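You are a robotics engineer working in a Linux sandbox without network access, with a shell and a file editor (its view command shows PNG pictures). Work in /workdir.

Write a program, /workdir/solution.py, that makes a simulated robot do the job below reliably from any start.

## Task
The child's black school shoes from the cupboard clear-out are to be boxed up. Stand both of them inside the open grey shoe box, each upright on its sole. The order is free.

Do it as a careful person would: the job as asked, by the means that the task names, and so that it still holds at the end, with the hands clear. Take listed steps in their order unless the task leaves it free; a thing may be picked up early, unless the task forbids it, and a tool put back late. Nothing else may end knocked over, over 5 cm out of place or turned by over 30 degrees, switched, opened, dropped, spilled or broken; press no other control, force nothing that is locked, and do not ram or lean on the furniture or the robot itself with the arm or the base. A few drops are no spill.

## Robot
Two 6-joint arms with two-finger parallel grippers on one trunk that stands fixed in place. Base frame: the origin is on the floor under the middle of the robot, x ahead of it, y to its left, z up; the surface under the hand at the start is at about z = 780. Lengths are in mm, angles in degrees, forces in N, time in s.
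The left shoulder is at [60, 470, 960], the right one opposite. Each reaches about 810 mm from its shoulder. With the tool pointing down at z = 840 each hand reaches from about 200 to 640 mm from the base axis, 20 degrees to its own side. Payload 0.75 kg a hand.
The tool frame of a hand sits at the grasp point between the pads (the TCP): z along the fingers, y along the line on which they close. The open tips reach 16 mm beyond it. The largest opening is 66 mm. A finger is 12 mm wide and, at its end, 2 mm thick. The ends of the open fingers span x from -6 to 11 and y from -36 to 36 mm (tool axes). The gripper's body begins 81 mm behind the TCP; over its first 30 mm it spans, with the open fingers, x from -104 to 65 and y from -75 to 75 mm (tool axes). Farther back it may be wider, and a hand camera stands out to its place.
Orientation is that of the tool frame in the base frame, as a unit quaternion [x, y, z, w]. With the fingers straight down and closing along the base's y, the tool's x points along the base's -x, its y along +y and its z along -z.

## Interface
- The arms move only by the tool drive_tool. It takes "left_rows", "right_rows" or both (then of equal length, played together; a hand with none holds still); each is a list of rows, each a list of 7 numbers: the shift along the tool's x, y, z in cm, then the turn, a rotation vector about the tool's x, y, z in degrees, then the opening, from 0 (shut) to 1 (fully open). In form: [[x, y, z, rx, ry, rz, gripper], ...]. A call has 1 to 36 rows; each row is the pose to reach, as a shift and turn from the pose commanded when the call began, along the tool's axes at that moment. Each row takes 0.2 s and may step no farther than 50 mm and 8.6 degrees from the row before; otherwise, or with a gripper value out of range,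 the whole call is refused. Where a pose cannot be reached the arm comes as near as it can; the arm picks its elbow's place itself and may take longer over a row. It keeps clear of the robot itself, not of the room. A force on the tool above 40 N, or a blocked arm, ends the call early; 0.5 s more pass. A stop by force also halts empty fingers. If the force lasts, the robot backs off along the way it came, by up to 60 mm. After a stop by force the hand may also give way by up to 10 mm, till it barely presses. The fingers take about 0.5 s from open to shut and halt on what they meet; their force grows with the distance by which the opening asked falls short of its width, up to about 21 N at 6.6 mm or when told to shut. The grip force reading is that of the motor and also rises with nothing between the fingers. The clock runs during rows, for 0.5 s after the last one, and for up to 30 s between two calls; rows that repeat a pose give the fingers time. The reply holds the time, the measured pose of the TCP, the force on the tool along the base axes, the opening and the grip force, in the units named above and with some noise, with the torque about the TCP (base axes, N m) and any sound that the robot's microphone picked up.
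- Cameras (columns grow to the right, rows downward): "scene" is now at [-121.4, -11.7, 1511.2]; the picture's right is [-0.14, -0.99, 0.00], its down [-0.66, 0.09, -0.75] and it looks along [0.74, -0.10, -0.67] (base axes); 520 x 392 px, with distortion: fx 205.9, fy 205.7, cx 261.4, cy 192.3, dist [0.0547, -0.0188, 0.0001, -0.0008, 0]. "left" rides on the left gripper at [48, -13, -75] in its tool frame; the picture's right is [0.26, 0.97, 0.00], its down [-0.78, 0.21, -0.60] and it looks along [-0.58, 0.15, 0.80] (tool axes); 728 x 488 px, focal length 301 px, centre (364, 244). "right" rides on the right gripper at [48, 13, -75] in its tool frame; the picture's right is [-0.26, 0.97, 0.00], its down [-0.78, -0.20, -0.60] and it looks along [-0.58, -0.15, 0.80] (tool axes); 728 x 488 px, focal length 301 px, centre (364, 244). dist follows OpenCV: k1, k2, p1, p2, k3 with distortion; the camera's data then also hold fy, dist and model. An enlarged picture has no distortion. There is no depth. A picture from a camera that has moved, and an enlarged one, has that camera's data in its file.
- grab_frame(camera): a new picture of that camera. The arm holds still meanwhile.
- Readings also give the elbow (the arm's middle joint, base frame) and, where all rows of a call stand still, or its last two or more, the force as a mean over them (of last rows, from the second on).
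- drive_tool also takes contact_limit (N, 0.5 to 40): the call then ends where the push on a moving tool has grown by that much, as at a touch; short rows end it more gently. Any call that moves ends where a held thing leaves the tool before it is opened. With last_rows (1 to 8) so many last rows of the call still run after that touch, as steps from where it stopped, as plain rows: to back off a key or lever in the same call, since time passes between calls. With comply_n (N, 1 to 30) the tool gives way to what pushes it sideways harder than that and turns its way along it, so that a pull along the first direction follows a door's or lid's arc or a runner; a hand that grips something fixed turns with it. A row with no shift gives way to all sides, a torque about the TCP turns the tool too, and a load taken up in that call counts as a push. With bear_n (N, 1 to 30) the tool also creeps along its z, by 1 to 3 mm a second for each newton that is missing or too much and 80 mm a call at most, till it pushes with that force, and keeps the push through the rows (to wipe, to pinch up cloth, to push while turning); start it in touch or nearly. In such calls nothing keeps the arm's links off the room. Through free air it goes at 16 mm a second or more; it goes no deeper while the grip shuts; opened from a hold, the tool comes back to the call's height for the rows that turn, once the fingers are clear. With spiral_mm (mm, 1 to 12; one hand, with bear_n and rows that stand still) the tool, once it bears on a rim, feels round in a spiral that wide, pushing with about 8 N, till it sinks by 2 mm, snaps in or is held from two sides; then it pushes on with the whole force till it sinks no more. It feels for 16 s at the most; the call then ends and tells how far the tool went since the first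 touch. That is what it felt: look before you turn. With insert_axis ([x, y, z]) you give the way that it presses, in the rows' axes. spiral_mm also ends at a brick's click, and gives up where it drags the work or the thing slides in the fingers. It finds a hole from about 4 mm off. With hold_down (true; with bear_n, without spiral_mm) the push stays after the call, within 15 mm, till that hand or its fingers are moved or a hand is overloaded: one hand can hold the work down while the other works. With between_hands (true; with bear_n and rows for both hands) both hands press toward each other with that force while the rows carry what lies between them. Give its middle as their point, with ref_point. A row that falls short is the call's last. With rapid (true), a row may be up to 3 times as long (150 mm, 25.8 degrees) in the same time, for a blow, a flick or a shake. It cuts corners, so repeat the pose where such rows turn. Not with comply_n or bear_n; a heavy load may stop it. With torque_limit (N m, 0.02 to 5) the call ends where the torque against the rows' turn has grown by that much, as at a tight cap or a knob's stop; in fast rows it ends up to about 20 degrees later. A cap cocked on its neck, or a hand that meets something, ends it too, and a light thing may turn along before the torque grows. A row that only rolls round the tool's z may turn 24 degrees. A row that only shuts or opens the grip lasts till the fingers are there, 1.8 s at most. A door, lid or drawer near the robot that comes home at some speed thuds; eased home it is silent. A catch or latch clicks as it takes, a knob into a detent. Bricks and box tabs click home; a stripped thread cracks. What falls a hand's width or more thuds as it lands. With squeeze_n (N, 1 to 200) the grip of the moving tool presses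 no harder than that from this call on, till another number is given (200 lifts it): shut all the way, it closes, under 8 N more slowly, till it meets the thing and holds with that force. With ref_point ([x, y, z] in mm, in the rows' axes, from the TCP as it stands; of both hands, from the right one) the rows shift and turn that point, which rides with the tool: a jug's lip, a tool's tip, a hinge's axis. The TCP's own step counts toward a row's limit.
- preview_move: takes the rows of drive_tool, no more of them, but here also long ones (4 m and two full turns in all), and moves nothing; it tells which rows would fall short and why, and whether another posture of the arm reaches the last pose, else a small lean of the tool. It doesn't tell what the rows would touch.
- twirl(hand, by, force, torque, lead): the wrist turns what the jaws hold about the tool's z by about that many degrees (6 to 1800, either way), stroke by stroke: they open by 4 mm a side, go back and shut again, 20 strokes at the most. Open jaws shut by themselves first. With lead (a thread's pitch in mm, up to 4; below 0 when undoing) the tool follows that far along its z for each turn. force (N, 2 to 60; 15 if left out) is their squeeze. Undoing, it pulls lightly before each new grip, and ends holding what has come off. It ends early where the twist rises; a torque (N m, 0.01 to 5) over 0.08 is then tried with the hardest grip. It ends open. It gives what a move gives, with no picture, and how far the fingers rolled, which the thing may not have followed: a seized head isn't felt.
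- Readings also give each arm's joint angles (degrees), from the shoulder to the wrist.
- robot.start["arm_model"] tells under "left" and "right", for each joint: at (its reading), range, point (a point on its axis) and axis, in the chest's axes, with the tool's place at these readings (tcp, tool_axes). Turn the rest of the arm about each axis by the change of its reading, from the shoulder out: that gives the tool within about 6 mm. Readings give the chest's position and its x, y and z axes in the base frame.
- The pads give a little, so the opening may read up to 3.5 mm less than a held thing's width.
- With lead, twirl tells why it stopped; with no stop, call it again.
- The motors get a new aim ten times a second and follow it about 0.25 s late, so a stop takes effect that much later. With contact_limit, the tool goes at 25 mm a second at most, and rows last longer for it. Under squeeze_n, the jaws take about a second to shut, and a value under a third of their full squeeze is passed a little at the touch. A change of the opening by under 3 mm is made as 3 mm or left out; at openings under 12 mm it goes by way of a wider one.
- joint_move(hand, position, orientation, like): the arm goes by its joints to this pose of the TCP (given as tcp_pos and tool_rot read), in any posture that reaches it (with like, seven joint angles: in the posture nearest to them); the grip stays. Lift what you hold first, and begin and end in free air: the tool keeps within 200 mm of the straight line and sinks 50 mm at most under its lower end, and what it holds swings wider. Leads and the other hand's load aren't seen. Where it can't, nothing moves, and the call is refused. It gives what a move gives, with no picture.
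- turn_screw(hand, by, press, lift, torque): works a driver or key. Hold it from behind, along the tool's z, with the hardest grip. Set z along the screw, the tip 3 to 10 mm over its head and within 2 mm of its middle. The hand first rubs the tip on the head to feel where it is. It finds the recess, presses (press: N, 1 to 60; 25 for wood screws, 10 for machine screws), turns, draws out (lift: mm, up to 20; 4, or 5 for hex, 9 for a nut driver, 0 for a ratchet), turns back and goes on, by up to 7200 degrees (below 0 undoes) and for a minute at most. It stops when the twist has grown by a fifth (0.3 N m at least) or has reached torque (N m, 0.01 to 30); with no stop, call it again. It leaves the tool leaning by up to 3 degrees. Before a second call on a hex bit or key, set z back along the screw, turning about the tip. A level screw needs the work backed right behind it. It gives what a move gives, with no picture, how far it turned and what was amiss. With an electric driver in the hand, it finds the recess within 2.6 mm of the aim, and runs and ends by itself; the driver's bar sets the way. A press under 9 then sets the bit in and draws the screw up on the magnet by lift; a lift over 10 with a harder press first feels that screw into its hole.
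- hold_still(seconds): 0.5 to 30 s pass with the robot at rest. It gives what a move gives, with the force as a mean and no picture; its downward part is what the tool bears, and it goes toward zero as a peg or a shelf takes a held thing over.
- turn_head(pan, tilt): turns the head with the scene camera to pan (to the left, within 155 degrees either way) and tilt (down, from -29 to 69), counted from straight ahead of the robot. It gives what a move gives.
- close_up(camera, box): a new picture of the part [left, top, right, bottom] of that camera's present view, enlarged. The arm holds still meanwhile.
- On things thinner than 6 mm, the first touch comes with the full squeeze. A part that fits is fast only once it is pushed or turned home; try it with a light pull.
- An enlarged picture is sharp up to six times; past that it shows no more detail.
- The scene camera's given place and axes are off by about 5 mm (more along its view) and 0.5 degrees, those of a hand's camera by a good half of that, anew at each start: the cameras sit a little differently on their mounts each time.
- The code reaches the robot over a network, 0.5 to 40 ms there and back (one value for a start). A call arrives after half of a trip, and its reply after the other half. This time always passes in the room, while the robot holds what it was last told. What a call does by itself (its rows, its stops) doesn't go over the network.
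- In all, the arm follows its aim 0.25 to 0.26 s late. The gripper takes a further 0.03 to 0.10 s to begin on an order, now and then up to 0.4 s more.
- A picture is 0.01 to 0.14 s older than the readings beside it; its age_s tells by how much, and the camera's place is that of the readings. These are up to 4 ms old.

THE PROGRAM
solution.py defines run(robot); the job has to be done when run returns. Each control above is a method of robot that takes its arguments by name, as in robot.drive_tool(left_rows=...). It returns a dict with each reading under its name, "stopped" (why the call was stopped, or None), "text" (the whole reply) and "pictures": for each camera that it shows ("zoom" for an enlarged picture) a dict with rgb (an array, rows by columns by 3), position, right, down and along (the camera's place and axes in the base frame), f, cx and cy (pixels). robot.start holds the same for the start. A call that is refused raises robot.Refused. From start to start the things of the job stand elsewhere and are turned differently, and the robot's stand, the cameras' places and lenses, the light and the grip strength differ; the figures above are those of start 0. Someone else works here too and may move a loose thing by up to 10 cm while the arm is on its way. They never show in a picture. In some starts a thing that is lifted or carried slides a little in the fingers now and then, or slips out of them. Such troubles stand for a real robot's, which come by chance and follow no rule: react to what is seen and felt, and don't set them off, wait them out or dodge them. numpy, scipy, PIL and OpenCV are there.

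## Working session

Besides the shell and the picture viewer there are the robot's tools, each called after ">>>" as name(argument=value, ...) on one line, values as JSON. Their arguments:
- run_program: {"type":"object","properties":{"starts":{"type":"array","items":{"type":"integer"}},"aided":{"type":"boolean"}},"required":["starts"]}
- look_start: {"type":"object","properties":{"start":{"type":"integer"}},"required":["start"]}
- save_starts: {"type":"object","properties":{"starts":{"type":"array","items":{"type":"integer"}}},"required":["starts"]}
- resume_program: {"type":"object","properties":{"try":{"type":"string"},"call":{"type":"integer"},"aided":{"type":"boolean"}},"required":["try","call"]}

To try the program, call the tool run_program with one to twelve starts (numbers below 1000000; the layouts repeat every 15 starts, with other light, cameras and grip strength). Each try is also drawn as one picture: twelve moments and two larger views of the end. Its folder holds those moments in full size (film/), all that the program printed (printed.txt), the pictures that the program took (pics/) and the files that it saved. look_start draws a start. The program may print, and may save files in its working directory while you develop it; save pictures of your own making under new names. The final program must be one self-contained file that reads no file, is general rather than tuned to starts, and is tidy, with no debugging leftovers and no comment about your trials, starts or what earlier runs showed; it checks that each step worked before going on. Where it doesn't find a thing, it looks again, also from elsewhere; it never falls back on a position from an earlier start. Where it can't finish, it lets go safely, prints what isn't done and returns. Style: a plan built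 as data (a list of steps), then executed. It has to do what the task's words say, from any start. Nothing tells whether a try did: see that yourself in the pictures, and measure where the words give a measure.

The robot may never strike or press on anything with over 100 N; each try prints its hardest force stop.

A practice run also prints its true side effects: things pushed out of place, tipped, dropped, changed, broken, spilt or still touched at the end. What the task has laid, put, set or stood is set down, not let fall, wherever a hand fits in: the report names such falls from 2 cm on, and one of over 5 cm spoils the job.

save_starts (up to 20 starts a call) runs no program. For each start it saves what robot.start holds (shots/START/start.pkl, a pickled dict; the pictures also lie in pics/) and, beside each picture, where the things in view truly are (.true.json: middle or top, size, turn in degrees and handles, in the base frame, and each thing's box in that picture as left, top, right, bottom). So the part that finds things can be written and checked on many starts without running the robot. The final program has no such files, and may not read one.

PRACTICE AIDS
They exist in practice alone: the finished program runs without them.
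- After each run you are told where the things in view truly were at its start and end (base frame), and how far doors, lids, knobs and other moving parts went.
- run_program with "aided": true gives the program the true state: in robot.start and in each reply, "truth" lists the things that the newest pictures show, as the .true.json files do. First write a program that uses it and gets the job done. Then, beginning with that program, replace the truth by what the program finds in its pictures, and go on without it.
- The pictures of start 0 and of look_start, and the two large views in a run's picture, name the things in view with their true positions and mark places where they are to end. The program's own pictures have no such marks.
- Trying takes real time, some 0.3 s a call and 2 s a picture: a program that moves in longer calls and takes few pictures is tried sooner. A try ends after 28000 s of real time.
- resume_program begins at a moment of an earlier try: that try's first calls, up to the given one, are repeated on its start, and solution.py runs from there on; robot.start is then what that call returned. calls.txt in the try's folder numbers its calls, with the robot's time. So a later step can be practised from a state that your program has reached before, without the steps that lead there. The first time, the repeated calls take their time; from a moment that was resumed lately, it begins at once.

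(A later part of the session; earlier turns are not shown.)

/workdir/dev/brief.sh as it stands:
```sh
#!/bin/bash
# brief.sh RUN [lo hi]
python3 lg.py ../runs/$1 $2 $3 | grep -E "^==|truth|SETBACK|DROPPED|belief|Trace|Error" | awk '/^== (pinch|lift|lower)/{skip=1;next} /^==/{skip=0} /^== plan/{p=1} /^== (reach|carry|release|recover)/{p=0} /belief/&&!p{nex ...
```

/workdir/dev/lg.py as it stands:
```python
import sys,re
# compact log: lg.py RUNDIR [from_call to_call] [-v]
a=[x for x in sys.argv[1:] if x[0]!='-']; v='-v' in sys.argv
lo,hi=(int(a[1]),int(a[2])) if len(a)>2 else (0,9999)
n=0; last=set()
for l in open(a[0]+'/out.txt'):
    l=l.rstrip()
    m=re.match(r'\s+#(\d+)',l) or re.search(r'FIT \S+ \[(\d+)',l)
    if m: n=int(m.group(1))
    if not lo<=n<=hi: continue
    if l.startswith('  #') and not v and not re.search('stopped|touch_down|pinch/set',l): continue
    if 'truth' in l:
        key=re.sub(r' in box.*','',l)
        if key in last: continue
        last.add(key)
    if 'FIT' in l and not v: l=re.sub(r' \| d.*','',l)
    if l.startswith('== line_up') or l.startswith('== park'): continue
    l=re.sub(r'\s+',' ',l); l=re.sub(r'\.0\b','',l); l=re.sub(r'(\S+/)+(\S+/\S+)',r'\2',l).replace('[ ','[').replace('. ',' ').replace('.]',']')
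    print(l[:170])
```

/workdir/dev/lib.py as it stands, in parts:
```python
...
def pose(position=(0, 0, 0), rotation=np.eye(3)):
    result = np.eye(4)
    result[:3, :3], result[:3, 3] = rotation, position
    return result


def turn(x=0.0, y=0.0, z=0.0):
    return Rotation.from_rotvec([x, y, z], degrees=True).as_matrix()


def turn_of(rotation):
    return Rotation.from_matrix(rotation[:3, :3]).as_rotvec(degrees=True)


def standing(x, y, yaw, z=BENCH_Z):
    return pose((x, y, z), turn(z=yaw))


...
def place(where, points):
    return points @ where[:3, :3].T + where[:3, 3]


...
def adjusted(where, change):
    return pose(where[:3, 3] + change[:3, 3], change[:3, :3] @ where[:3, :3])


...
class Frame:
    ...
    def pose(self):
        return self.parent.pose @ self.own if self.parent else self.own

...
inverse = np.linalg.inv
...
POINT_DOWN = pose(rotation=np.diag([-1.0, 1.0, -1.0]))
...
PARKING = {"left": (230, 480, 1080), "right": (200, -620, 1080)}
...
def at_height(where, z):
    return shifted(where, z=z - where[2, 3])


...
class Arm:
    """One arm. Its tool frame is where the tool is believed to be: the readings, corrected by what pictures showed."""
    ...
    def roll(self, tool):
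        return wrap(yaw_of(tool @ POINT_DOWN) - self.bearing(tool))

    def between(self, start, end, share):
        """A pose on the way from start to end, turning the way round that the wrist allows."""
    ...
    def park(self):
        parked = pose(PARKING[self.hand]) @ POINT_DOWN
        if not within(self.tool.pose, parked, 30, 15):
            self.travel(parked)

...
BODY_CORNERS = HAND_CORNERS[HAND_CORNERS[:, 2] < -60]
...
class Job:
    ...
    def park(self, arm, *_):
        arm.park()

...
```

```bash
cd /workdir/dev && ./brief.sh 018_start50 | head -90; python3 lg.py ../runs/018_start50 0 40 -v | cut -c1-200
```

```text
== plan
 belief 1 [378.1 296.7 780 ] yaw -45.4 tilt 0 in box [-316.4 143.9 -0 ] yaw 28.9 tilt 0
 belief -1 [220.1 -306.1 780 ] yaw -78.8 tilt 0 in box [221.5 -170.8 0 ] yaw -4.5 tilt 0
 truth [381, 293, 815] -46 0 [780, 850]
 truth [217, -308, 815] -79 0 [780, 850]
== reach left 1 [-45 23.5 43 ] yaw 178 tilt 0
== carry left 1 [-41.2 -27.2 4 ] yaw -16.3 tilt 0
 truth [287, -20, 1025] -90 5 [986, 1063] in box [-39.8 -28.7] -15 box [325, -51], -75)
== release left 1 [-41.2 -27.2 4 ] yaw -16.3 tilt 0
== reach right -1 [-45 -23.5 43 ] yaw 2 tilt 0
!!!! SETBACK the way down was not free
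== recover
== plan
 belief 1 [289.2 -11 784 ] yaw -90.6 tilt 0 in box [-42.7 -26.6 4 ] yaw -16.3 tilt 0
 belief -1 [222.1 -306.9 780 ] yaw -79 tilt 0 in box [224 -171.3 0 ] yaw -4.7 tilt 0
== reach right -1 [-45 -23.5 43 ] yaw -178 tilt 0
!!!! SETBACK the way down was not free
== recover
== plan
 belief 1 [289 -11.1 784 ] yaw -90.6 tilt 0 in box [-42.7 -26.6 4 ] yaw -16.3 tilt 0
 belief -1 [222 -306.9 780 ] yaw -78.9 tilt 0 in box [224 -171.1 0 ] yaw -4.6 tilt 0
== reach right -1 [-45 -23.5 43 ] yaw 2 tilt 0
!!!! SETBACK the way down was not free
== recover
== plan
 belief 1 [289.2 -11.1 784 ] yaw -90.7 tilt 0 in box [-42.7 -26.6 4 ] yaw -16.4 tilt 0
 belief -1 [222.1 -307 780 ] yaw -79 tilt 0 in box [224 -171.2 0 ] yaw -4.7 tilt 0
== reach right -1 [-45 -23.5 43 ] yaw -178 tilt 0
!!!! SETBACK the way down was not free
== recover
== plan
 belief 1 [289.1 -11.2 784 ] yaw -90.6 tilt 0 in box [-42.7 -26.6 4 ] yaw -16.3 tilt 0
 belief -1 [222.1 -306.9 780 ] yaw -78.8 tilt 0 in box [223.9 -171.2 0 ] yaw -4.5 tilt 0
== reach right -1 [-45 -23.5 43 ] yaw 2 tilt 0
!!!! SETBACK the way down was not free
== recover
== plan
 belief 1 [289.1 -11 784 ] yaw -90.6 tilt 0 in box [-42.7 -26.6 4 ] yaw -16.3 tilt 0
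 belief -1 [222 -306.8 780 ] yaw -78.9 tilt 0 in box [224 -171.2 0 ] yaw -4.6 tilt 0
== reach right -1 [-45 -23.5 43 ] yaw -178 tilt 0
!!!! SETBACK the way down was not free
== recover
== plan
 belief 1 [289.2 -11.1 784 ] yaw -90.6 tilt 0 in box [-42.7 -26.5 4 ] yaw -16.3 tilt 0
 belief -1 [222.1 -306.8 780 ] yaw -78.8 tilt 0 in box [223.9 -171.1 0 ] yaw -4.5 tilt 0
== reach right 1 [-45 23.5 43 ] yaw 178 tilt 0
!!!! SETBACK the shoe slipped out of the fingers
== recover
== plan
 belief -1 [221.6 -306.7 780 ] yaw -78.8 tilt 0 in box [224.2 -169.5 0 ] yaw -4.6 tilt 0
 belief 1 [315.1 16.8 784 ] yaw -107.5 tilt 0 in box [-61.7 8.5 4 ] yaw -33.2 tilt 0
== reach left 1 [-45 -26.5 43 ] yaw 177 tilt 0
!!!! SETBACK the shoe slipped out of the fingers
== recover
== plan
 belief -1 [220.3 -303.5 780 ] yaw -78.9 tilt 0 in box [253.4 -167.2 0 ] yaw -4.3 tilt 0
 belief 1 [321.7 50.7 784 ] yaw -107.7 tilt 0 in box [-61.1 24.7 4 ] yaw -33.1 tilt 0
== reach left 1 [-45 -26.5 43 ] yaw 177 tilt 0
== carry left 1 [-39.8 40.4 4 ] yaw -1.2 tilt 0
 truth [344, 46, 1031] -74 2 [992, 1070] in box [-41.2 37.8] 0 box [319, -4], -74)
== release left 1 [-39.8 40.4 4 ] yaw -1.2 tilt 0
 truth [347, 43, 819] -76 0 [784, 854] in box [-39.4 40.4] -2 box [319, -6], -74)
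== reach right -1 [-45 26.5 43 ] yaw -177 tilt 0
!!!! SETBACK the shoe slipped out of the fingers
== recover
== plan
 belief 1 [347.7 48.7 784 ] yaw -75.2 tilt 0 in box [-38.5 41 4 ] yaw -1.8 tilt 0
 belief -1 [232.3 -230.9 780 ] yaw -85.7 tilt 0 in box [196.6 -149.4 0 ] yaw -12.3 tilt 0
== plan
 FIT survey/find_box [6] Box 0.92 [0.92] [324.8 -46.7 780 ] yaw -74.4 tilt 0 | d 0.0s
 FIT find_another_shoe/identify_shoe [7] Shoe 1 0.9 [0.9] [378.1 296.7 780 ] yaw -45.4 tilt 0 | d 0.1s
 FIT find_another_shoe/identify_shoe [7] Shoe -1 0.63 [0.63] [373.4 292.3 780 ] yaw -49.8 tilt 0 | d 0.3s
 FIT find_another_shoe/add [7] Shoe 1 0.9 [0.9] [378.1 296.7 780 ] yaw -45.4 tilt 0 | d [-0 0 -0 -0 0 -0] 0.0s
 FIT find_another_shoe/identify_shoe [8] Shoe -1 0.91 [0.91] [220.1 -306.1 780 ] yaw -78.8 tilt 0 | d 0.1s
 FIT find_another_shoe/add [8] Shoe -1 0.9 [0.9] [220.1 -306.1 780 ] yaw -78.8 tilt 0 | d [0 0 0 -0 -0 0] 0.0s
 belief 1 [378.1 296.7 780 ] yaw -45.4 tilt 0 in box [-316.4 143.9 -0 ] yaw 28.9 tilt 0
 belief -1 [220.1 -306.1 780 ] yaw -78.8 tilt 0 in box [221.5 -170.8 0 ] yaw -4.5 tilt 0
 truth [381, 293, 815] -46 0 [780, 850] in box [0 0] 0 []
 truth [217, -308, 815] -79 0 [780, 850] in box [0 0] 0 []
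== reach left 1 [-45 23.5 43 ] yaw 178 tilt 0
 #9 t=35.4 move/drive left 19 [363.9 345 946.8] F [2, -0.4, 6.5] w 33.1 0
 FIT reach/sight_shoe [10] Shoe 1 0.97 [0.97] [378.2 295.7 780 ] yaw -46.3 tilt 0 | d [-0.2 2.3 2.3 2.3 -0 0.9] [0.1 -1 -0 -0 0 -0.8] 0.1s
 #11 t=36.7 move/drive left 3 [364.2 341.4 928.3] F [2.5, -2.3, 7.7] w 33.1 0.1
 #12 t=37.8 move/drive left 3 [364.5 342.8 911 ] F [1, -2, 6.5] w 33.1 0.1
 #13 t=38.9 move/drive left 3 [364 342.4 893.5] F [2.8, -0.6, 6.3] w 33.1 0.2
 #14 t=40.1 move/drive left 3 [365.2 341.8 874.8] F [2.2, -1.7, 7.1] w 33.1 0
 #15 t=40.8 move/drive left 1 [364.6 342.1 871.2] F [2.6, -0.2, 7.3] w 33.1 0.1
 FIT reach/sight_shoe [16] Shoe 1 0.94 [0.94] [378.4 296.1 780 ] yaw -46.1 tilt 0 | d [-0.5 -0.8 0 0.1 0.6 -0.3] [0.2 0.4 -0 -0 -0 0.2] 0.1s
 belief 1 [378.4 296.1 780 ] yaw -46.1 tilt 0 in box [-315.7 144 -0 ] yaw 28.3 tilt 0
== pinch left 1 [-45 23.5 43 ] yaw 178 tilt 0
 #17 t=42 move/drive left 3 [364.6 342.5 853.4] F [3.6, -0.6, 7.2] w 33.1 0
 #18 t=43.1 move/drive left 3 [364.9 344 834.7] F [1.9, -1.8, 7.1] w 33.1 0.1
 #19 t=44.3 move/drive left 3 [365 344.3 820.7] F [4, -0.1, 7.1] w 33.1 0.1
 #20 t=45.6 set_fingers/drive left 3 [364.9 344.1 820.2] F [2.6, 0.6, 9.9] w 3.6 24.1
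 FIT pinch [21] Shoe 1 0.77 [0.77] [376.7 295.4 780.1] yaw -48 tilt 1 | d [-1.7 -0.7 0.1 -0.9 -0.5 -1.9] 0.1s
 belief 1 [376.7 295.4 780.1] yaw -48 tilt 1 in box [-315.4 142.2 0.1] yaw 26.4 tilt 1
 truth [377, 291, 815] -50 0 [780, 850] in box [-316.9 138.7] 25 ([325, -51], -75)
== lift left 1
 #22 t=48.1 move/drive left 9 [364.2 345.8 1021.4] F [0.9, -0.3, -10.9] w 3.6 24
 FIT sight_load/sight_box [24] Box 0.74 [0.74] [325.2 -46 780 ] yaw -74.3 tilt 0 | d [0.4 0.7 -0 0 0 0.1] 0.1s
 FIT lift/sight_load [23, 24] Shoe 1 0.84 [0.81, 0.85] [376.6 301.2 977.6] yaw -49.3 tilt 2.6 | d [4.1 3.2 -2 0.2 0.8 -1.2] [4.1 2.9 -1.6 -0.1 0.9 0.6] 0.1s
 belief 1 [376.6 301.2 977.6] yaw -49.3 tilt 2.6 in box [-320.4 143.5 197.6] yaw 24.9 tilt 2.6
 truth [377, 295, 1014] -50 2 [976, 1053] in box [0 0] 0 []
== carry left 1 [-41.2 -27.2 4 ] yaw -16.3 tilt 0
 #25 t=51.5 move/drive left 12 [309.3 27.3 1035 ] F [-12.4, 24.8, -12.4] w 3.6 24.4
 belief 1 [289.1 -14 991.6] yaw -90.1 tilt 1.4 in box [-40.6 -26.1 211.6] yaw -15.8 tilt 1.4
 truth [287, -20, 1025] -90 5 [986, 1063] in box [-39.8 -28.7] -15 ([325, -51], -75)
== lower left 1 [-41.2 -27.2 4 ] yaw -16.3 tilt 0
 FIT sight_load/sight_box [27] Box 0.96 [0.96] [325 -46.7 780 ] yaw -74.4 tilt 0 | d [-0.2 -0.6 0 0 -0 -0.1] 0.1s
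 FIT sight_goal/sight_load [26, 27] Shoe 1 0.84 [0.81, 0.85] [292.4 -16.2 990.5] yaw -89.1 tilt 4.7 | d [-0.7 -2.9 0.2 0.6 -2.9 0.9] [-0.4 -2.6 0.9 0.7 -2.4 0.9] 0.1s
 FIT line_up/sight_goal [26, 27] Box 0.95 [0.93, 0.96, 0.82, 0.85] [325 -46.6 780 ] yaw -74.4 tilt 0 | d [-0.6 0.1 -0.1 -1.1 0.2 0.9] [-0.4 -0 0.5 0.1 0 0.1] [0 0 0 0 -0 
 belief 1 [292 -16.2 990.8] yaw -89 tilt 4.6 in box [-38.2 -23.6 210.8] yaw -14.6 tilt 4.6
 truth [288, -20, 1025] -90 5 [986, 1063] in box [-39.5 -27.7] -15 ([325, -51], -75)
 #28 t=53.2 move/drive left 3 [309.1 26.8 1018.1] F [-14.3, 23.9, -11.3] w 3.6 23.7
 #29 t=54.3 move/drive left 3 [312 28.3 994.2] F [8.7, -14.3, 5] w 3.6 24.1
 #30 t=55.4 move/drive left 3 [311.5 28.8 969.8] F [11.5, -20.1, 2.9] w 3.6 24.6
 #31 t=56.1 move/drive left 1 [310.9 30.3 957.6] F [15.8, -24.4, 0.7] w 3.6 23.5
 FIT sight_load/sight_box [33] Box 0.95 [0.95] [324.9 -46.7 780 ] yaw -74.4 tilt 0 | d [-0.1 -0.1 0 0 -0 -0 ] 0.1s
 FIT sight_goal/sight_load [32, 33] Shoe 1 0.85 [0.81, 0.87] [288.5 -10.8 913.3] yaw -90.9 tilt 0 | d [0.1 0.9 -1.2 0.3 0.1 -0.7] [0.1 0.8 -0.9 0.5 -0.2 -0.8] 0.1s
 FIT line_up/sight_goal [32, 33] Box 0.94 [0.68, 0.95, 0.82, 0.87] [324.9 -46.7 780 ] yaw -74.4 tilt 0 | d [-0.1 -0.1 -0.3 -0.1 0.2 -0.1] [-0 -0 -0.1 -0.1 0.1 0 ] [0 0 0 
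 belief 1 [288.4 -10.8 913.3] yaw -90.9 tilt 0 in box [-44.3 -25.5 133.3] yaw -16.5 tilt 0
 truth [287, -15, 948] -91 1 [911, 985] in box [-44.6 -27.4] -16 ([325, -51], -75)
 #34 t=57.9 move/drive left 3 [309.6 28.3 942.8] F [12.7, -22.3, 0.7] w 3.6 24.5
 #35 t=58.8 move/drive left 2 [309.8 27.9 939.8] F [10.4, -16.2, 2.5] w 3.6 24.1
 #36 t=59.5 move/drive left 1 [309.6 28.2 938.5] F [2.6, -5.4, -0.4] w 3.6 23.9
 #37 t=60.2 move/drive left 1 [309.6 29.4 938.1] F [-8.8, 12.9, -5.1] w 3.6 24.4
 #38 t=60.9 move/drive left 1 [309.9 29.5 937.4] F [-7.4, 14.5, -2.3] w 3.6 24
 #39 t=61.7 move/drive left 1 [310.6 27.9 934.1] F [-7.4, 12.8, -0.7] w 3.6 24
 FIT sight_goal/sight_load [40, 41] Shoe 1 0.83 [0.78, 0.85] [288.6 -14 890.4] yaw -90.7 tilt 0 | d [-0.1 0 -0.1 -0.1 0 -0.2] [0 -0 0.2 0.5 -0.2 -0.4] 0.1s
 FIT line_up/sight_goal [40, 41] Box 0.95 [0.54, 0.95, 0.77, 0.85] [325 -46.7 780 ] yaw -74.4 tilt 0 | d [-0 -0 -0.3 -0.1 0.1 0 ] [0 -0 -0.1 -0 0.1 0 ] [0 0 0 0 -0 -0] 0.
 belief 1 [288.6 -14 890.3] yaw -90.7 tilt 0 in box [-41.2 -26.3 110.3] yaw -16.3 tilt 0
 truth [287, -18, 926] -91 1 [890, 961] in box [-41.7 -28.2] -16 ([325, -51], -75)
```

View /workdir/runs/018_start50/film.png

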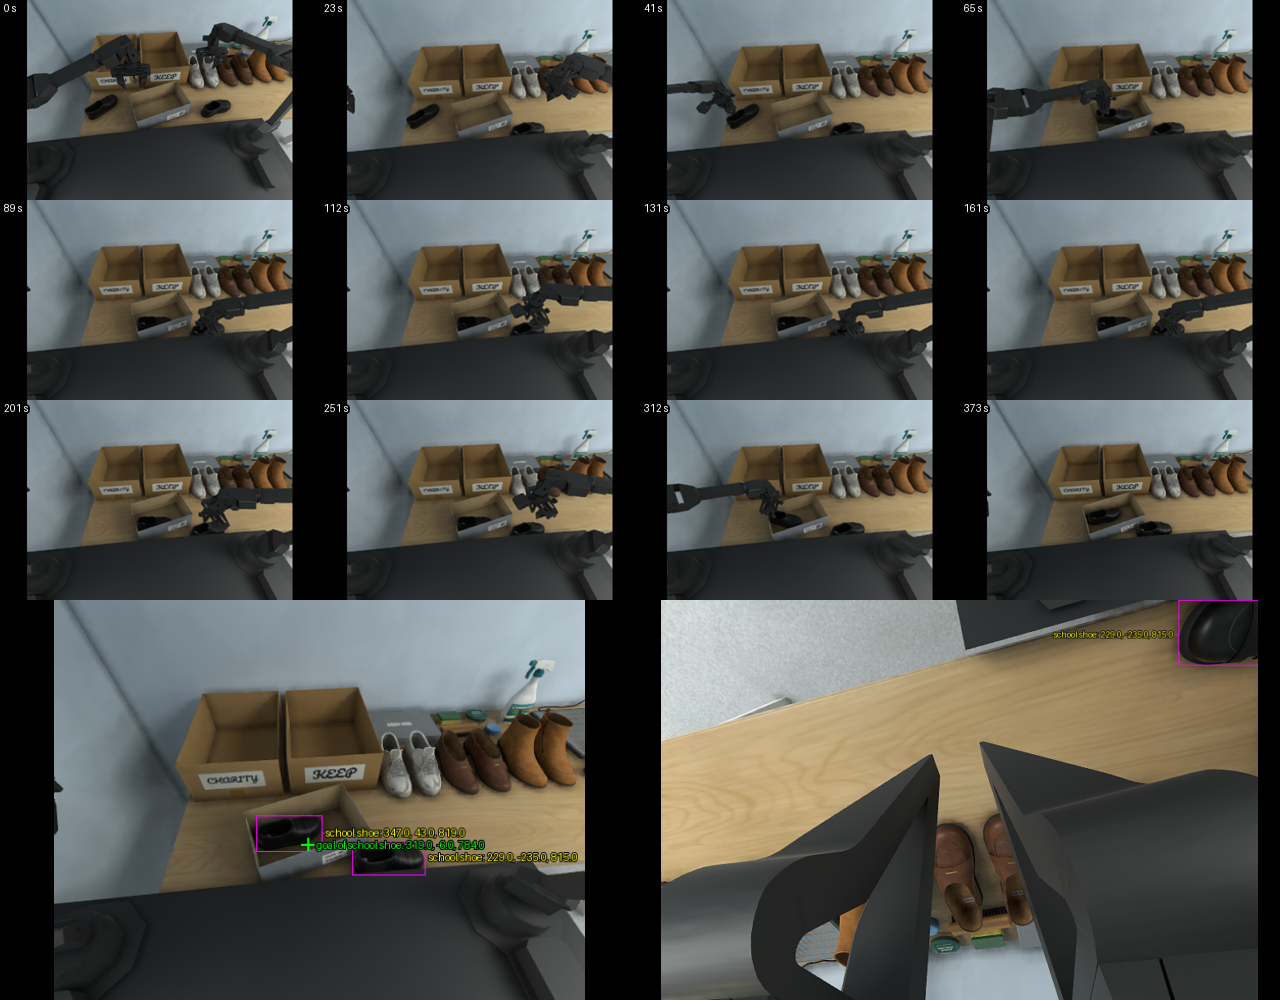

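```bash
cd /workdir/dev && grep -n "" ../runs/018_start50/out.txt | sed -n '95,135p' | cut -c1-230; python3 - <<'E'
import pickle, numpy as np
L=pickle.load(open('../runs/018_start50/log.pkl','rb'))
import re
for i,(n,t,kw,r) in enumerate(L):
    if n=='drive_tool':
        extra=[l for l in r['text'].split('\n') if 'hand' in l and ':' in l and not l.startswith(('left_','right_'))]
        if extra and i<140: print(i,t,r['right_tcp_pos'],r['right_joint angles'],extra[0][:260])
E
```

```text
95:== release left 1 [-41.2 -27.2   4. ] yaw -16.3 tilt 0.0
96:  #52 t=73.4 release/let_go/set_fingers/drive left 3 [311.3  32.8 827. ] F [-4.8, 7.8, -0.6] w 17.5 0.1  
97:  #53 t=74.9 release/rise/move/drive left 5 [310.3  37.1 931.4] F [-0.5, 1.5, -8.3] w 17.5 0.1  
98:   FIT release/sight_box [55] Box  0.88 [0.88] [324.3 -44.2 780. ] yaw -74.4 tilt 0.0 | d [-0.9  2.4  0.   0.   0.   0.1] 0.1s
99:   FIT release [54, 55] Box  0.84 [0.66, 0.88] [324.3 -44.2 780. ] yaw -74.4 tilt 0.0 | d [-0.1 -0.8 -0.8  0.2 -0.3  1. ] [-0.  0.  0.  0.  0. -0.] 0.1s
100:   FIT release [54, 55] Shoe 1 0.85 [0.84, 0.86] [286.6  -9.9 784.3] yaw -90.4 tilt 0.6 | d [ 0.8 -0.9  0.3  0.3  0.5  0.3] [-0.4  0.4 -0.7 -0.6 -0.1  0.9] 0.1s
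101:      belief 1 [286.6  -9.9 784. ] yaw -90.4 tilt 0.0 in box [-43.2 -27.1   4. ] yaw -16.0 tilt 0.0
102:      truth [287.0, -14.0, 819.0] -91.0 0 [784.0, 854.0] in box [-43.4 -26.7] -16 ([324.0, -49.0], -75.0)
103:      truth [217.0, -308.0, 815.0] -79.0 0 [780.0, 850.0] in box [ 222.5 -170.4] -4 ([324.0, -49.0], -75.0)
104:== park left  
105:  #56 t=76.5 travel/rise/move/drive left 3 [ 310.5   39.5 1018.9] F [-11.6, 20.2, -9.2] w 17.5 0.1  
106:  #57 t=79.7 travel/insist/move/drive left 13 [ 232.4  478.8 1088.8] F [11.2, -0.6, 8.3] w 17.5 0.1  
107:== reach right -1 [-45.  -23.5  43. ] yaw 2.0 tilt 0.0
108:  #58 t=82.6 travel/insist/move/drive right 12 [ 192.1 -269.3  948.2] F [2.2, 1.8, 6.2] w 33.1 0.0  
109:   FIT reach/sight_shoe [59] Shoe -1 0.87 [0.87] [ 218.8 -304.2  780. ] yaw -77.8 tilt 0.0 | d [ 2.8 -4.3 -9.2 -1.1  0.8 -1.1] [-1.2  1.9  0.  -0.  -0.   1. ] 0.1s
110:  #60 t=84.1 reach/descend/move/drive right 4 [ 183.9 -260.9  927.8] F [2.5, 1.0, 7.1] w 33.1 0.0  
111:  #61 t=85.2 reach/descend/move/drive right 3 [ 182.6 -260.8  909.6] F [1.4, 1.6, 7.1] w 33.1 0.1  
112:  #62 t=86.3 reach/descend/move/drive right 3 [ 182.8 -260.7  891.6] F [0.7, 2.6, 8.1] w 33.1 0.0  
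113:  #63 t=87.2 reach/descend/move/drive right 2 [ 183.8 -261.   881.3] F [-0.1, 3.7, 6.8] w 33.1 0.2  
114:   FIT reach/sight_shoe [64] Shoe -1 0.86 [0.86] [ 218.7 -304.   780. ] yaw -78.0 tilt 0.0 | d [ 0.4 -0.5 -0.1 -0.   0.4  0.1] [-0.2  0.2  0.  -0.  -0.  -0.2] 0.1s
115:      belief -1 [ 218.7 -304.   780. ] yaw -78.0 tilt 0.0 in box [ 221.8 -171.6    0. ] yaw -3.6 tilt 0.0
116:      truth [287.0, -14.0, 819.0] -91.0 0 [784.0, 854.0] in box [-43.4 -26.7] -16 ([324.0, -49.0], -75.0)
117:      truth [217.0, -308.0, 815.0] -79.0 0 [780.0, 850.0] in box [ 222.5 -170.4] -4 ([324.0, -49.0], -75.0)
118:== pinch right -1 [-45.  -23.5  43. ] yaw 2.0 tilt 0.0
119:  #65 t=88.5 pinch/descend/move/drive right 3 [ 182.9 -260.1  863.9] F [2.0, 1.6, 7.5] w 33.1 0.1  
120:  #66 t=89.6 pinch/descend/move/drive right 3 [ 183.2 -259.   855.3] F [1.6, 1.9, 8.0] w 33.1 0.0  
121:  #67 t=90.4 pinch/descend/move/drive right 3 [ 183.1 -259.2  855.1] F [1.6, 1.8, 7.3] w 33.1 0.0  
122:  #68 t=91.1 pinch/descend/move/drive right 3 [ 183.  -259.4  855. ] F [1.5, 1.1, 6.9] w 33.1 0.0  
123:  #69 t=91.8 pinch/descend/move/drive right 3 [ 182.9 -259.5  854.9] F [1.2, 1.7, 6.2] w 33.1 0.1  
124:  #70 t=92.5 pinch/descend/move/drive right 3 [ 182.8 -259.7  854.8] F [1.0, 1.5, 4.3] w 33.1 0.1  
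125:  #71 t=93.3 pinch/descend/move/drive right 3 [ 182.7 -259.8  854.7] F [0.8, 0.6, 6.3] w 33.1 0.0  
126:  #72 t=94.0 pinch/descend/move/drive right 3 [ 182.6 -259.9  854.6] F [-0.1, 2.0, 4.7] w 33.1 0.0  
127:  #73 t=94.7 pinch/descend/move/drive right 3 [ 182.6 -260.   854.5] F [0.1, 0.3, 4.4] w 33.1 0.0  
128:  #74 t=95.4 pinch/descend/move/drive right 3 [ 182.5 -260.1  854.4] F [0.6, -0.3, 5.6] w 33.1 0.0  
129:  #75 t=96.2 pinch/descend/move/drive right 3 [ 182.5 -260.2  854.3] F [-0.1, -0.8, 5.9] w 33.1 0.1  
130:  #76 t=96.9 pinch/descend/move/drive right 3 [ 182.4 -260.1  854.3] F [0.4, -1.1, 5.3] w 33.1 0.0  
131:  #77 t=97.6 pinch/descend/move/drive right 3 [ 182.3 -260.1  854.2] F [-0.9, -0.8, 5.7] w 33.1 0.0  
132:  #78 t=98.3 pinch/descend/move/drive right 3 [ 182.3 -260.1  854.1] F [0.5, -0.5, 6.1] w 33.1 0.0  
133:  #79 t=99.0 pinch/descend/move/drive right 3 [ 182.3 -260.2  854. ] F [0.7, -0.7, 6.3] w 33.1 0.0  
134:  #80 t=99.8 pinch/descend/move/drive right 3 [ 182.2 -260.3  853.9] F [0.7, -1.1, 4.7] w 33.1 0.1  
135:  #81 t=100.5 pinch/descend/move/drive right 3 [ 182.2 -260.3  853.8] F [0.1, -0.8, 5.2] w 33.1 0.2  
50 set_down/touch_down/move/drive [195.6, -616.9, 1087.6] [-49.3, -29.6, 0.0, 112.5, 2.1, 97.5, -50.0] stopped in row 8 (left hand): the force on the tool changed by as much as was asked; the commanded pose now lies on the row's line, as far along as the tool got
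66 pinch/descend/move/drive [183.2, -259.0, 855.3] [60.0, -6.6, 0.0, 141.0, -0.3, 44.1, 135.3] right hand out of reach, approached as far as the arm can: row 3 (row 3: the arm would meet the robot's body; short by 9.0 mm and 0.0 degrees)
67 pinch/descend/move/drive [183.1, -259.2, 855.1] [60.0, -6.6, 0.0, 141.0, -0.3, 44.1, 135.3] right hand out of reach, approached as far as the arm can: row 1 (row 1: the arm would meet the robot's body; short by 6.0 mm and 0.0 degrees)
68 pinch/descend/move/drive [183.0, -259.4, 855.0] [60.0, -6.6, 0.0, 141.1, -0.3, 44.1, 135.3] right hand out of reach, approached as far as the arm can: row 1 (row 1: the arm would meet the robot's body; short by 6.0 mm and 0.0 degrees)
69 pinch/descend/move/drive [182.9, -259.5, 854.9] [60.0, -6.6, 0.0, 141.1, -0.3, 44.1, 135.3] right hand out of reach, approached as far as the arm can: row 1 (row 1: the arm would meet the robot's body; short by 6.0 mm and 0.0 degrees)
70 pinch/descend/move/drive [182.8, -259.7, 854.8] [60.0, -6.6, 0.0, 141.1, -0.3, 44.1, 135.3] right hand out of reach, approached as far as the arm can: row 1 (row 1: the arm would meet the robot's body; short by 6.0 mm and 0.0 degrees)
71 pinch/descend/move/drive [182.7, -259.8, 854.7] [60.0, -6.6, 0.0, 141.1, -0.3, 44.0, 135.3] right hand out of reach, approached as far as the arm can: row 1 (row 1: the arm would meet the robot's body; short by 6.0 mm and 0.0 degrees)
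72 pinch/descend/move/drive [182.6, -259.9, 854.6] [60.0, -6.6, 0.0, 141.1, -0.3, 44.0, 135.3] right hand out of reach, approached as far as the arm can: row 1 (row 1: the arm would meet the robot's body; short by 6.0 mm and 0.0 degrees)
73 pinch/descend/move/drive [182.6, -260.0, 854.5] [60.0, -6.6, 0.0, 141.2, -0.3, 44.0, 135.3] right hand out of reach, approached as far as the arm can: row 1 (row 1: the arm would meet the robot's body; short by 6.0 mm and 0.0 degrees)
74 pinch/descend/move/drive [182.5, -260.1, 854.4] [60.0, -6.6, 0.0, 141.2, -0.3, 44.0, 135.3] right hand out of reach, approached as far as the arm can: row 1 (row 1: the arm would meet the robot's body; short by 6.0 mm and 0.0 degrees)
75 pinch/descend/move/drive [182.5, -260.2, 854.3] [60.0, -6.6, 0.0, 141.2, -0.4, 44.0, 135.3] right hand out of reach, approached as far as the arm can: row 1 (row 1: the arm would meet the robot's body; short by 7.0 mm and 0.0 degrees)
76 pinch/descend/move/drive [182.4, -260.1, 854.3] [60.0, -6.5, 0.0, 141.2, -0.4, 44.0, 135.3] right hand out of reach, approached as far as the arm can: row 1 (row 1: the arm would meet the robot's body; short by 6.0 mm and 0.0 degrees)
77 pinch/descend/move/drive [182.3, -260.1, 854.2] [60.0, -6.5, 0.0, 141.2, -0.4, 44.0, 135.3] right hand out of reach, approached as far as the arm can: row 1 (row 1: the arm would meet the robot's body; short by 6.0 mm and 0.0 degrees)
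78 pinch/descend/move/drive [182.3, -260.1, 854.1] [60.0, -6.5, 0.0, 141.2, -0.4, 44.0, 135.3] right hand out of reach, approached as far as the arm can: row 1 (row 1: the arm would meet the robot's body; short by 6.0 mm and 0.0 degrees)
79 pinch/descend/move/drive [182.3, -260.2, 854.0] [60.0, -6.5, 0.0, 141.3, -0.4, 44.0, 135.4] right hand out of reach, approached as far as the arm can: row 1 (row 1: the arm would meet the robot's body; short by 6.0 mm and 0.0 degrees)
80 pinch/descend/move/drive [182.2, -260.3, 853.9] [60.0, -6.5, 0.0, 141.3, -0.4, 43.9, 135.4] right hand out of reach, approached as far as the arm can: row 1 (row 1: the arm would meet the robot's body; short by 6.0 mm and 0.0 degrees)
81 pinch/descend/move/drive [182.2, -260.3, 853.8] [60.0, -6.5, 0.0, 141.3, -0.4, 43.9, 135.4] right hand out of reach, approached as far as the arm can: row 1 (row 1: the arm would meet the robot's body; short by 6.0 mm and 0.0 degrees)
82 pinch/descend/move/drive [182.1, -260.4, 853.8] [60.0, -6.5, 0.0, 141.3, -0.4, 43.9, 135.4] right hand out of reach, approached as far as the arm can: row 1 (row 1: the arm would meet the robot's body; short by 6.0 mm and 0.0 degrees)
83 pinch/descend/move/drive [181.8, -260.5, 853.7] [60.0, -6.5, 0.0, 141.3, -0.4, 43.9, 135.4] right hand out of reach, approached as far as the arm can: row 1 (row 1: the arm would meet the robot's body; short by 6.0 mm and 0.0 degrees)
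84 pinch/descend/move/drive [181.7, -260.6, 853.6] [60.0, -6.5, 0.0, 141.3, -0.4, 43.9, 135.4] right hand out of reach, approached as far as the arm can: row 1 (row 1: the arm would meet the robot's body; short by 7.0 mm and 0.0 degrees)
101 pinch/descend/move/drive [182.0, -264.6, 855.0] [60.4, -6.6, 0.0, 141.0, -1.9, 45.6, -42.7] right hand out of reach, approached as far as the arm can: row 3 (row 3: the arm would meet the robot's body; short by 7.0 mm and 0.0 degrees)
102 pinch/descend/move/drive [181.8, -264.7, 854.9] [60.4, -6.6, 0.0, 141.1, -1.9, 45.6, -42.7] right hand out of reach, approached as far as the arm can: row 1 (row 1: the arm would meet the robot's body; short by 6.0 mm and 0.0 degrees)
103 pinch/descend/move/drive [181.7, -264.9, 854.7] [60.5, -6.6, 0.0, 141.1, -1.9, 45.6, -42.7] right hand out of reach, approached as far as the arm can: row 1 (row 1: the arm would meet the robot's body; short by 6.0 mm and 0.0 degrees)
104 pinch/descend/move/drive [181.8, -264.9, 854.3] [60.5, -6.5, 0.0, 141.1, -1.9, 45.5, -42.7] right hand out of reach, approached as far as the arm can: row 1 (row 1: the arm would meet the robot's body; short by 6.0 mm and 0.0 degrees)
105 pinch/descend/move/drive [181.7, -265.0, 854.1] [60.5, -6.5, 0.0, 141.1, -1.9, 45.5, -42.7] right hand out of reach, approached as far as the arm can: row 1 (row 1: the arm would meet the robot's body; short by 6.0 mm and 0.0 degrees)
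106 pinch/descend/move/drive [181.6, -265.2, 854.0] [60.5, -6.4, 0.0, 141.2, -1.9, 45.5, -42.7] right hand out of reach, approached as far as the arm can: row 1 (row 1: the arm would meet the robot's body; short by 6.0 mm and 0.0 degrees)
107 pinch/descend/move/drive [181.6, -265.3, 853.9] [60.5, -6.4, 0.0, 141.2, -1.9, 45.5, -42.7] right hand out of reach, approached as far as the arm can: row 1 (row 1: the arm would meet the robot's body; short by 6.0 mm and 0.0 degrees)
108 pinch/descend/move/drive [181.5, -265.4, 853.8] [60.5, -6.4, 0.0, 141.2, -1.9, 45.4, -42.7] right hand out of reach, approached as far as the arm can: row 1 (row 1: the arm would meet the robot's body; short by 6.0 mm and 0.0 degrees)
109 pinch/descend/move/drive [181.3, -265.7, 853.8] [60.5, -6.4, 0.0, 141.2, -1.9, 45.4, -42.7] right hand out of reach, approached as far as the arm can: row 1 (row 1: the arm would meet the robot's body; short by 6.0 mm and 0.0 degrees)
110 pinch/descend/move/drive [181.2, -265.8, 853.7] [60.5, -6.4, 0.0, 141.3, -1.9, 45.4, -42.7] right hand out of reach, approached as far as the arm can: row 1 (row 1: the arm would meet the robot's body; short by 6.0 mm and 0.0 degrees)
111 pinch/descend/move/drive [181.2, -265.9, 853.6] [60.5, -6.4, 0.0, 141.3, -1.9, 45.4, -42.7] right hand out of reach, approached as far as the arm can: row 1 (row 1: the arm would meet the robot's body; short by 6.0 mm and 0.0 degrees)
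112 pinch/descend/move/drive [181.1, -266.0, 853.5] [60.5, -6.4, 0.0, 141.3, -1.9, 45.4, -42.7] right hand out of reach, approached as far as the arm can: row 1 (row 1: the arm would meet the robot's body; short by 6.0 mm and 0.0 degrees)
113 pinch/descend/move/drive [181.0, -266.1, 853.4] [60.5, -6.4, 0.0, 141.3, -1.9, 45.4, -42.7] right hand out of reach, approached as far as the arm can: row 1 (row 1: the arm would meet the robot's body; short by 6.0 mm and 0.0 degrees)
114 pinch/descend/move/drive [181.0, -266.2, 853.3] [60.5, -6.4, 0.0, 141.3, -1.9, 45.4, -42.7] right hand out of reach, approached as far as the arm can: row 1 (row 1: the arm would meet the robot's body; short by 6.0 mm and 0.0 degrees)
115 pinch/descend/move/drive [181.0, -266.4, 853.4] [60.5, -6.4, 0.0, 141.3, -1.9, 45.4, -42.7] right hand out of reach, approached as far as the arm can: row 1 (row 1: the arm would meet the robot's body; short by 6.0 mm and 0.0 degrees)
116 pinch/descend/move/drive [181.0, -266.5, 853.4] [60.5, -6.4, 0.0, 141.4, -1.9, 45.4, -42.7] right hand out of reach, approached as far as the arm can: row 1 (row 1: the arm would meet the robot's body; short by 6.0 mm and 0.0 degrees)
117 pinch/descend/move/drive [180.9, -266.5, 853.3] [60.5, -6.4, 0.0, 141.4, -1.9, 45.4, -42.7] right hand out of reach, approached as far as the arm can: row 1 (row 1: the arm would meet the robot's body; short by 6.0 mm and 0.0 degrees)
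118 pinch/descend/move/drive [180.9, -266.6, 853.2] [60.5, -6.4, 0.0, 141.4, -1.9, 45.4, -42.7] right hand out of reach, approached as far as the arm can: row 1 (row 1: the arm would meet the robot's body; short by 6.0 mm and 0.0 degrees)
119 pinch/descend/move/drive [180.9, -266.7, 853.2] [60.5, -6.4, 0.0, 141.4, -2.0, 45.4, -42.7] right hand out of reach, approached as far as the arm can: row 1 (row 1: the arm would meet the robot's body; short by 6.0 mm and 0.0 degrees)
136 pinch/descend/move/drive [182.8, -260.1, 854.9] [60.0, -6.7, 0.0, 141.2, -0.6, 44.0, 135.8] right hand out of reach, approached as far as the arm can: row 3 (row 3: the arm would meet the robot's body; short by 8.0 mm and 0.0 degrees)
137 pinch/descend/move/drive [182.7, -260.3, 854.8] [60.0, -6.7, 0.0, 141.3, -0.6, 44.0, 135.8] right hand out of reach, approached as far as the arm can: row 1 (row 1: the arm would meet the robot's body; short by 6.0 mm and 0.0 degrees)
138 pinch/descend/move/drive [182.6, -260.5, 854.6] [60.0, -6.7, 0.0, 141.3, -0.6, 44.0, 135.8] right hand out of reach, approached as far as the arm can: row 1 (row 1: the arm would meet the robot's body; short by 6.0 mm and 0.0 degrees)
139 pinch/descend/move/drive [182.7, -260.9, 854.4] [60.0, -6.7, 0.0, 141.3, -0.6, 44.0, 135.8] right hand out of reach, approached as far as the arm can: row 1 (row 1: the arm would meet the robot's body; short by 6.0 mm and 0.0 degrees)
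```

```bash
cd /workdir/dev && grep -n -B14 "SETBACK the shoe slipped" ../runs/018_start50/out.txt | cut -c1-210
```

```text
423-      truth [217.0, -308.0, 815.0] -79.0 0 [780.0, 850.0] in box [ 222.5 -170.4] -4 ([324.0, -49.0], -75.0)
424-== pinch right 1 [-45.   23.5  43. ] yaw 178.0 tilt 0.0
425-  #275 t=267.2 pinch/descend/move/drive right 3 [306.9  33.3 866.6] F [1.5, 3.5, 4.7] w 33.1 0.0  
426-  #276 t=268.4 pinch/descend/move/drive right 3 [307.9  32.7 850.3] F [2.3, 6.5, 5.4] w 33.1 0.1  
427-  #277 t=269.5 pinch/descend/move/drive right 3 [308.6  32.1 834.8] F [2.3, 6.3, 5.6] w 33.1 0.0  
428-  #278 t=270.8 pinch/set_fingers/drive right 3 [310.7  30.9 834. ] F [-1.8, -4.3, 5.1] w 3.8 23.8  
429-   FIT pinch [279] Shoe 1 0.72 [0.72] [286.7 -12.6 786.4] yaw -92.2 tilt 1.4 | d [-3.4 -0.3  2.4 -0.3  1.4 -1.6] 0.1s
430-      belief 1 [286.7 -12.6 786.4] yaw -92.2 tilt 1.4 in box [-41.9 -29.4   6.4] yaw -17.9 tilt 1.4
431-      truth [284.0, -12.0, 823.0] -95.0 8 [781.0, 865.0] in box [-45.6 -27.1] -20 ([322.0, -49.0], -75.0)
432-      truth [217.0, -308.0, 815.0] -79.0 0 [780.0, 850.0] in box [ 223.  -168.5] -4 ([322.0, -49.0], -75.0)
433-== lift right 1 
434-  #280 t=273.6 lift/rise/move/drive right 9 [309.4  23.3 983.3] F [-1.6, -2.1, -3.1] w 0.0 18.7  stopped in row 8 (right hand): the held thing left the tool; the commanded 
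435-  #281 t=274.7 lift/rise/move/drive right 3 [ 308.1   21.4 1026.6] F [-1.4, -3.2, -9.5] w 0.0 19.1  
436-   FIT lift/sight_load/sight_box [283] Box  0.92 [0.92] [324.4 -44.9 780. ] yaw -74.2 tilt 0.0 | d [-1.9  0.1  0.  -0.  -0.   0.1] 0.0s
437:!!!! SETBACK the shoe slipped out of the fingers
--
468-      truth [217.0, -308.0, 815.0] -79.0 0 [780.0, 850.0] in box [ 224.  -168.7] -4 ([322.0, -48.0], -75.0)
469-== pinch left 1 [-45.  -26.5  43. ] yaw 177.0 tilt 0.0
470-  #301 t=292.3 pinch/descend/move/drive left 3 [302.2  60.7 861.9] F [3.6, -4.7, 8.6] w 32.4 0.0  
471-  #302 t=293.4 pinch/descend/move/drive left 3 [300.2  64.1 841.6] F [1.8, -5.1, 5.8] w 32.4 0.1  
472-  #303 t=294.5 pinch/descend/move/drive left 3 [301.9  65.5 826. ] F [-1.8, 0.3, 6.5] w 32.4 0.1  
473-  #304 t=295.8 pinch/set_fingers/drive left 3 [301.4  66.4 825.6] F [-3.3, 4.5, 5.4] w 3.1 23.9  
474-   FIT pinch [305] Shoe 1 0.94 [0.94] [325.3  21.4 783.8] yaw -105.9 tilt 3.9 | d [10.1  4.8 -0.2 -3.9 -0.2  1.1] 0.1s
475-      belief 1 [325.3  21.4 783.8] yaw -105.9 tilt 3.9 in box [-63.3  19.5   3.8] yaw -31.7 tilt 3.9
476-      truth [324.0, 23.0, 819.0] -104.0 1 [784.0, 855.0] in box [-56.8  20.3] -28 ([318.0, -37.0], -76.0)
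477-      truth [217.0, -308.0, 815.0] -79.0 0 [780.0, 850.0] in box [ 238.5 -163.6] -3 ([318.0, -37.0], -76.0)
478-== lift left 1 
479-  #306 t=298.4 lift/rise/move/drive left 9 [302.   67.3 970.3] F [1.4, -0.3, 1.5] w 0.0 16.3  stopped in row 7 (left hand): the held thing left the tool; the commanded p
480-  #307 t=299.6 lift/rise/move/drive left 3 [ 302.    68.7 1030.1] F [-4.3, 8.3, -8.7] w 0.0 16.9  
481-   FIT lift/sight_load/sight_box [309] Box  0.91 [0.91] [315.  -17.3 780. ] yaw -74.5 tilt 0.0 | d [-8.8 27.6  0.  -0.  -0.  -0.3] 0.0s
482:!!!! SETBACK the shoe slipped out of the fingers
--
605-      truth [217.0, -308.0, 815.0] -79.0 0 [780.0, 850.0] in box [ 262.2 -181.3] -5 ([319.0, -6.0], -74.0)
606-== pinch right -1 [-45.   26.5  43. ] yaw -177.0 tilt 0.0
607-  #373 t=360.6 pinch/descend/move/drive right 3 [ 235.1 -255.   863.3] F [2.9, 1.8, 7.2] w 33.1 0.1  
608-  #374 t=361.8 pinch/descend/move/drive right 3 [ 232.6 -255.4  845.1] F [2.9, 1.8, 6.5] w 33.1 0.1  
609-  #375 t=362.7 pinch/descend/move/drive right 2 [ 232.4 -256.8  837.4] F [0.5, 0.4, 6.2] w 33.1 0.1  
610-  #376 t=364.0 pinch/set_fingers/drive right 3 [ 234.4 -257.5  836.3] F [4.3, 2.9, 3.4] w 4.3 23.9  
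611-   FIT pinch [377] Shoe -1 0.81 [0.81] [ 216.6 -307.5  776.8] yaw -79.2 tilt 0.5 | d [-4.6 -3.3 -3.2 -0.2 -0.4 -0.9] 0.1s
612-      belief -1 [ 216.6 -307.5  776.8] yaw -79.2 tilt 0.5 in box [ 265.9 -186.6   -3.2] yaw -5.8 tilt 0.5
613-      truth [347.0, 43.0, 819.0] -76.0 0 [784.0, 854.0] in box [-39.4  40.4] -2 ([319.0, -6.0], -74.0)
614-      truth [213.0, -310.0, 815.0] -81.0 0 [780.0, 851.0] in box [ 263.  -185.7] -7 ([319.0, -6.0], -74.0)
615-== lift right -1 
616-  #378 t=366.8 lift/rise/move/drive right 9 [ 231.  -260.   998.1] F [-0.5, -1.3, 0.7] w 0.0 18.5  stopped in row 7 (right hand): the held thing left the tool; the commanded 
617-  #379 t=367.9 lift/rise/move/drive right 3 [ 230.8 -259.8 1043.8] F [0.0, -0.1, -9.1] w 0.0 19.1  
618-   FIT lift/sight_load/sight_box [381] Box  0.72 [0.72] [320.2   1.  780. ] yaw -73.5 tilt 0.0 | d [ 0.4  0.4 -0.   0.  -0.  -0. ] 0.0s
619:!!!! SETBACK the shoe slipped out of the fingers
```

View /workdir/runs/019_start49/film.png

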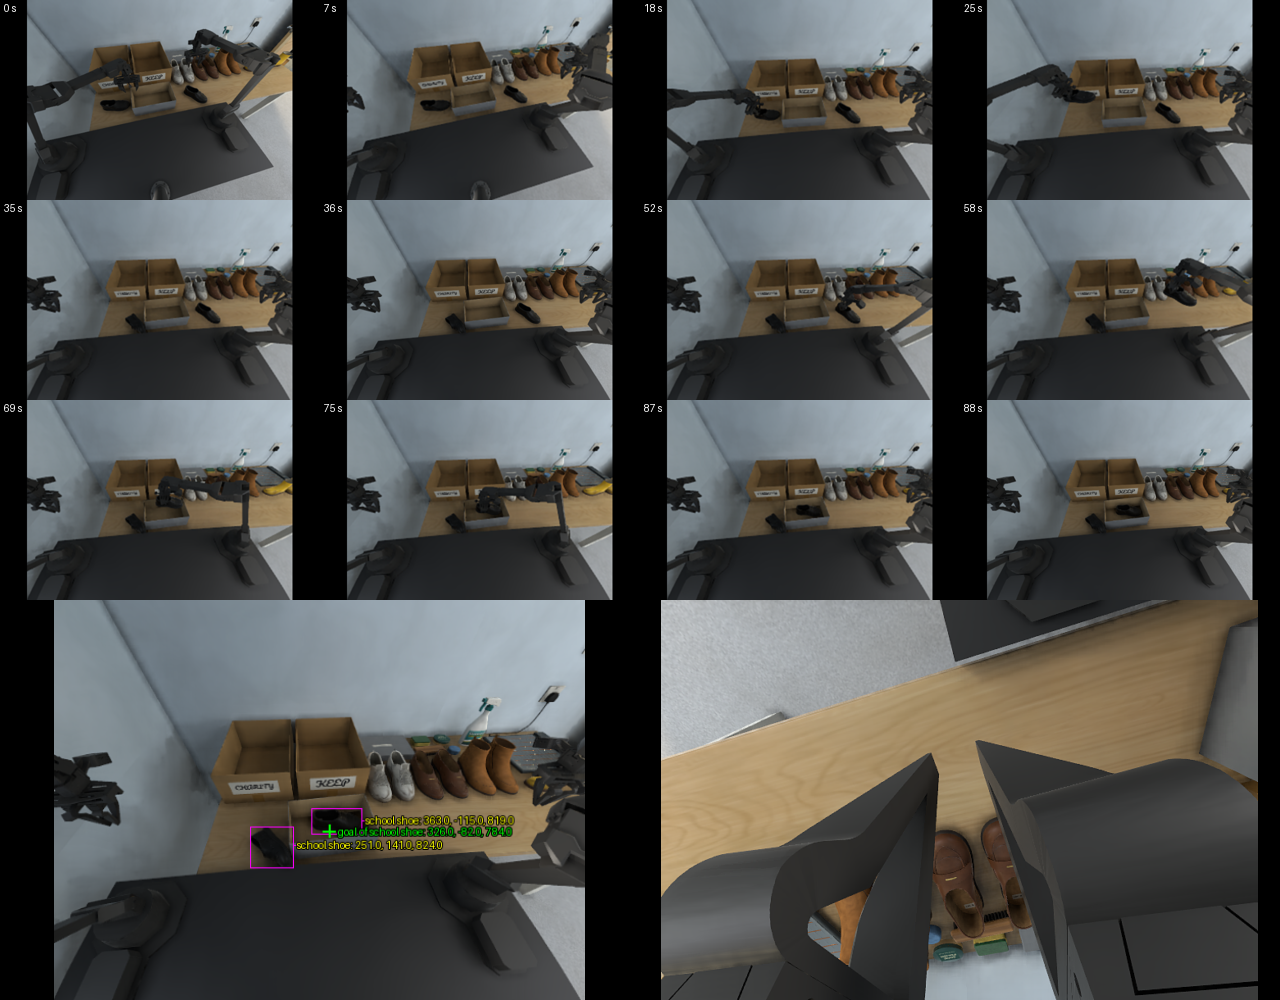

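```bash
cd /workdir/dev && ./brief.sh 019_start49; cat ../runs/019_start49/calls.txt | sed -n '20,36p' | cut -c1-200; ls ../runs/019_start49
```

```text
== plan
 belief -1 [308.4 -428.4 780 ] yaw -137 tilt 0 in box [345.9 -29.8 0 ] yaw -49.8 tilt 0
 belief 1 [261 110.3 820 ] yaw -139.5 tilt 81.3 in box [-194.5 -50.4 40 ] yaw -52.3 tilt 81.3
 truth [250, 142, 825] -146 84 [761, 890]
 truth [314, -428, 815] -137 0 [780, 850]
== reach right -1 [-45 -23.5 43 ] yaw 2 tilt 0
 truth [250, 141, 825] -146 84 [761, 889] in box [225.7 64.3] 121 box [326, -81], 93)
== carry right -1 [36.5 36.6 4 ] yaw -8.6 tilt 0
 truth [251, 141, 825] -146 84 [761, 888] in box [225.6 63.3] 121 box [326, -81], 93)
 truth [365, -114, 1027] -95 6 [987, 1066] in box [-35 -37.2] 172 box [326, -81], 93)
== release right -1 [36.5 36.6 4 ] yaw -8.6 tilt 0
 truth [251, 141, 824] -146 84 [761, 887] in box [226.6 63.2] 121 box [326, -82], 93)
 truth [363, -115, 819] -95 0 [784, 854] in box [-34.9 -35.2] 172 box [326, -82], 93)
== plan
 belief -1 [358.2 -116 784 ] yaw -95.4 tilt 0 in box [35.3 35.2 4 ] yaw -8.2 tilt 0
 belief 1 [264.5 111.1 820 ] yaw -138.1 tilt 83.1 in box [-196 -47.3 40 ] yaw -50.9 tilt 83.1
20 19.3 s drive_tool
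21 20.5 s drive_tool
22 21.4 s drive_tool
23 22.7 s drive_tool
24 22.8 s grab_frame
25 25.2 s drive_tool
26 25.2 s grab_frame
27 25.3 s close_up
28 26.6 s drive_tool
29 28.8 s drive_tool
30 30.1 s drive_tool
31 30.2 s grab_frame
32 30.2 s close_up
33 31.6 s drive_tool
34 34.2 s drive_tool
35 35.2 s hold_still
36 35.2 s grab_frame
calls.txt
drawn.pkl
film
film.png
log.pkl
out.txt
pics
printed.txt
solution.py
```

```bash
cd /workdir/dev && cat > exp_trunk.py <<'E'

def run(robot):
    arms = [Arm(robot, hand) for hand in PARKING]
    for arm in arms: arm.park()
    out = []
    for arm, y in ((arms[1], -260), (arms[1], -450), (arms[0], 100), (arms[0], 320)):
        for yaw in (0, 90, 180, -90):
            for lean in (0, 15):
                res = []
                for x in (150, 170, 190, 210, 230, 250):
                    tool = adjusted(standing(x, y, yaw, 823) @ POINT_DOWN, pose(rotation=turn(y=lean)))
                    if abs(arm.roll(tool)) > 165: res.append('roll'); continue
                    top = at_height(tool, 1010)
                    path = [arm.aim] + [arm.between(arm.aim, top, s) for s in (.25, .5, .75, 1)] + [tool]
                    rows = [[*(row[:3, 3] / 10), *turn_of(row), 0.5] for row in inverse(path[0]) @ path[1:]]
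                    r = robot.preview_move(**{f"{arm.hand}_rows": rows})
                    t = r['text']
                    import re
                    m = re.findall(r'row (\d+): ([^;]*); short by ([\d.]+) mm', t)
                    body = place(tool, BODY_CORNERS)
                    res.append(f"{x}:" + (f"r{m[-1][0]}{'B' if 'body' in m[-1][1] else '?'}{m[-1][2]}" if m else 'ok') + f"({body[body[:,2]<960,0].min():.0f})")
                    if len(out) < 1 and x == 150: print(t[:700])
                out.append(f"{arm.hand} y{y} yaw{yaw} lean{lean} " + ' '.join(res))
    open('out.txt', 'w').write('\n'.join(out))
E
cat lib.py exp_trunk.py > ../solution.py
```

```text
(no output)
```

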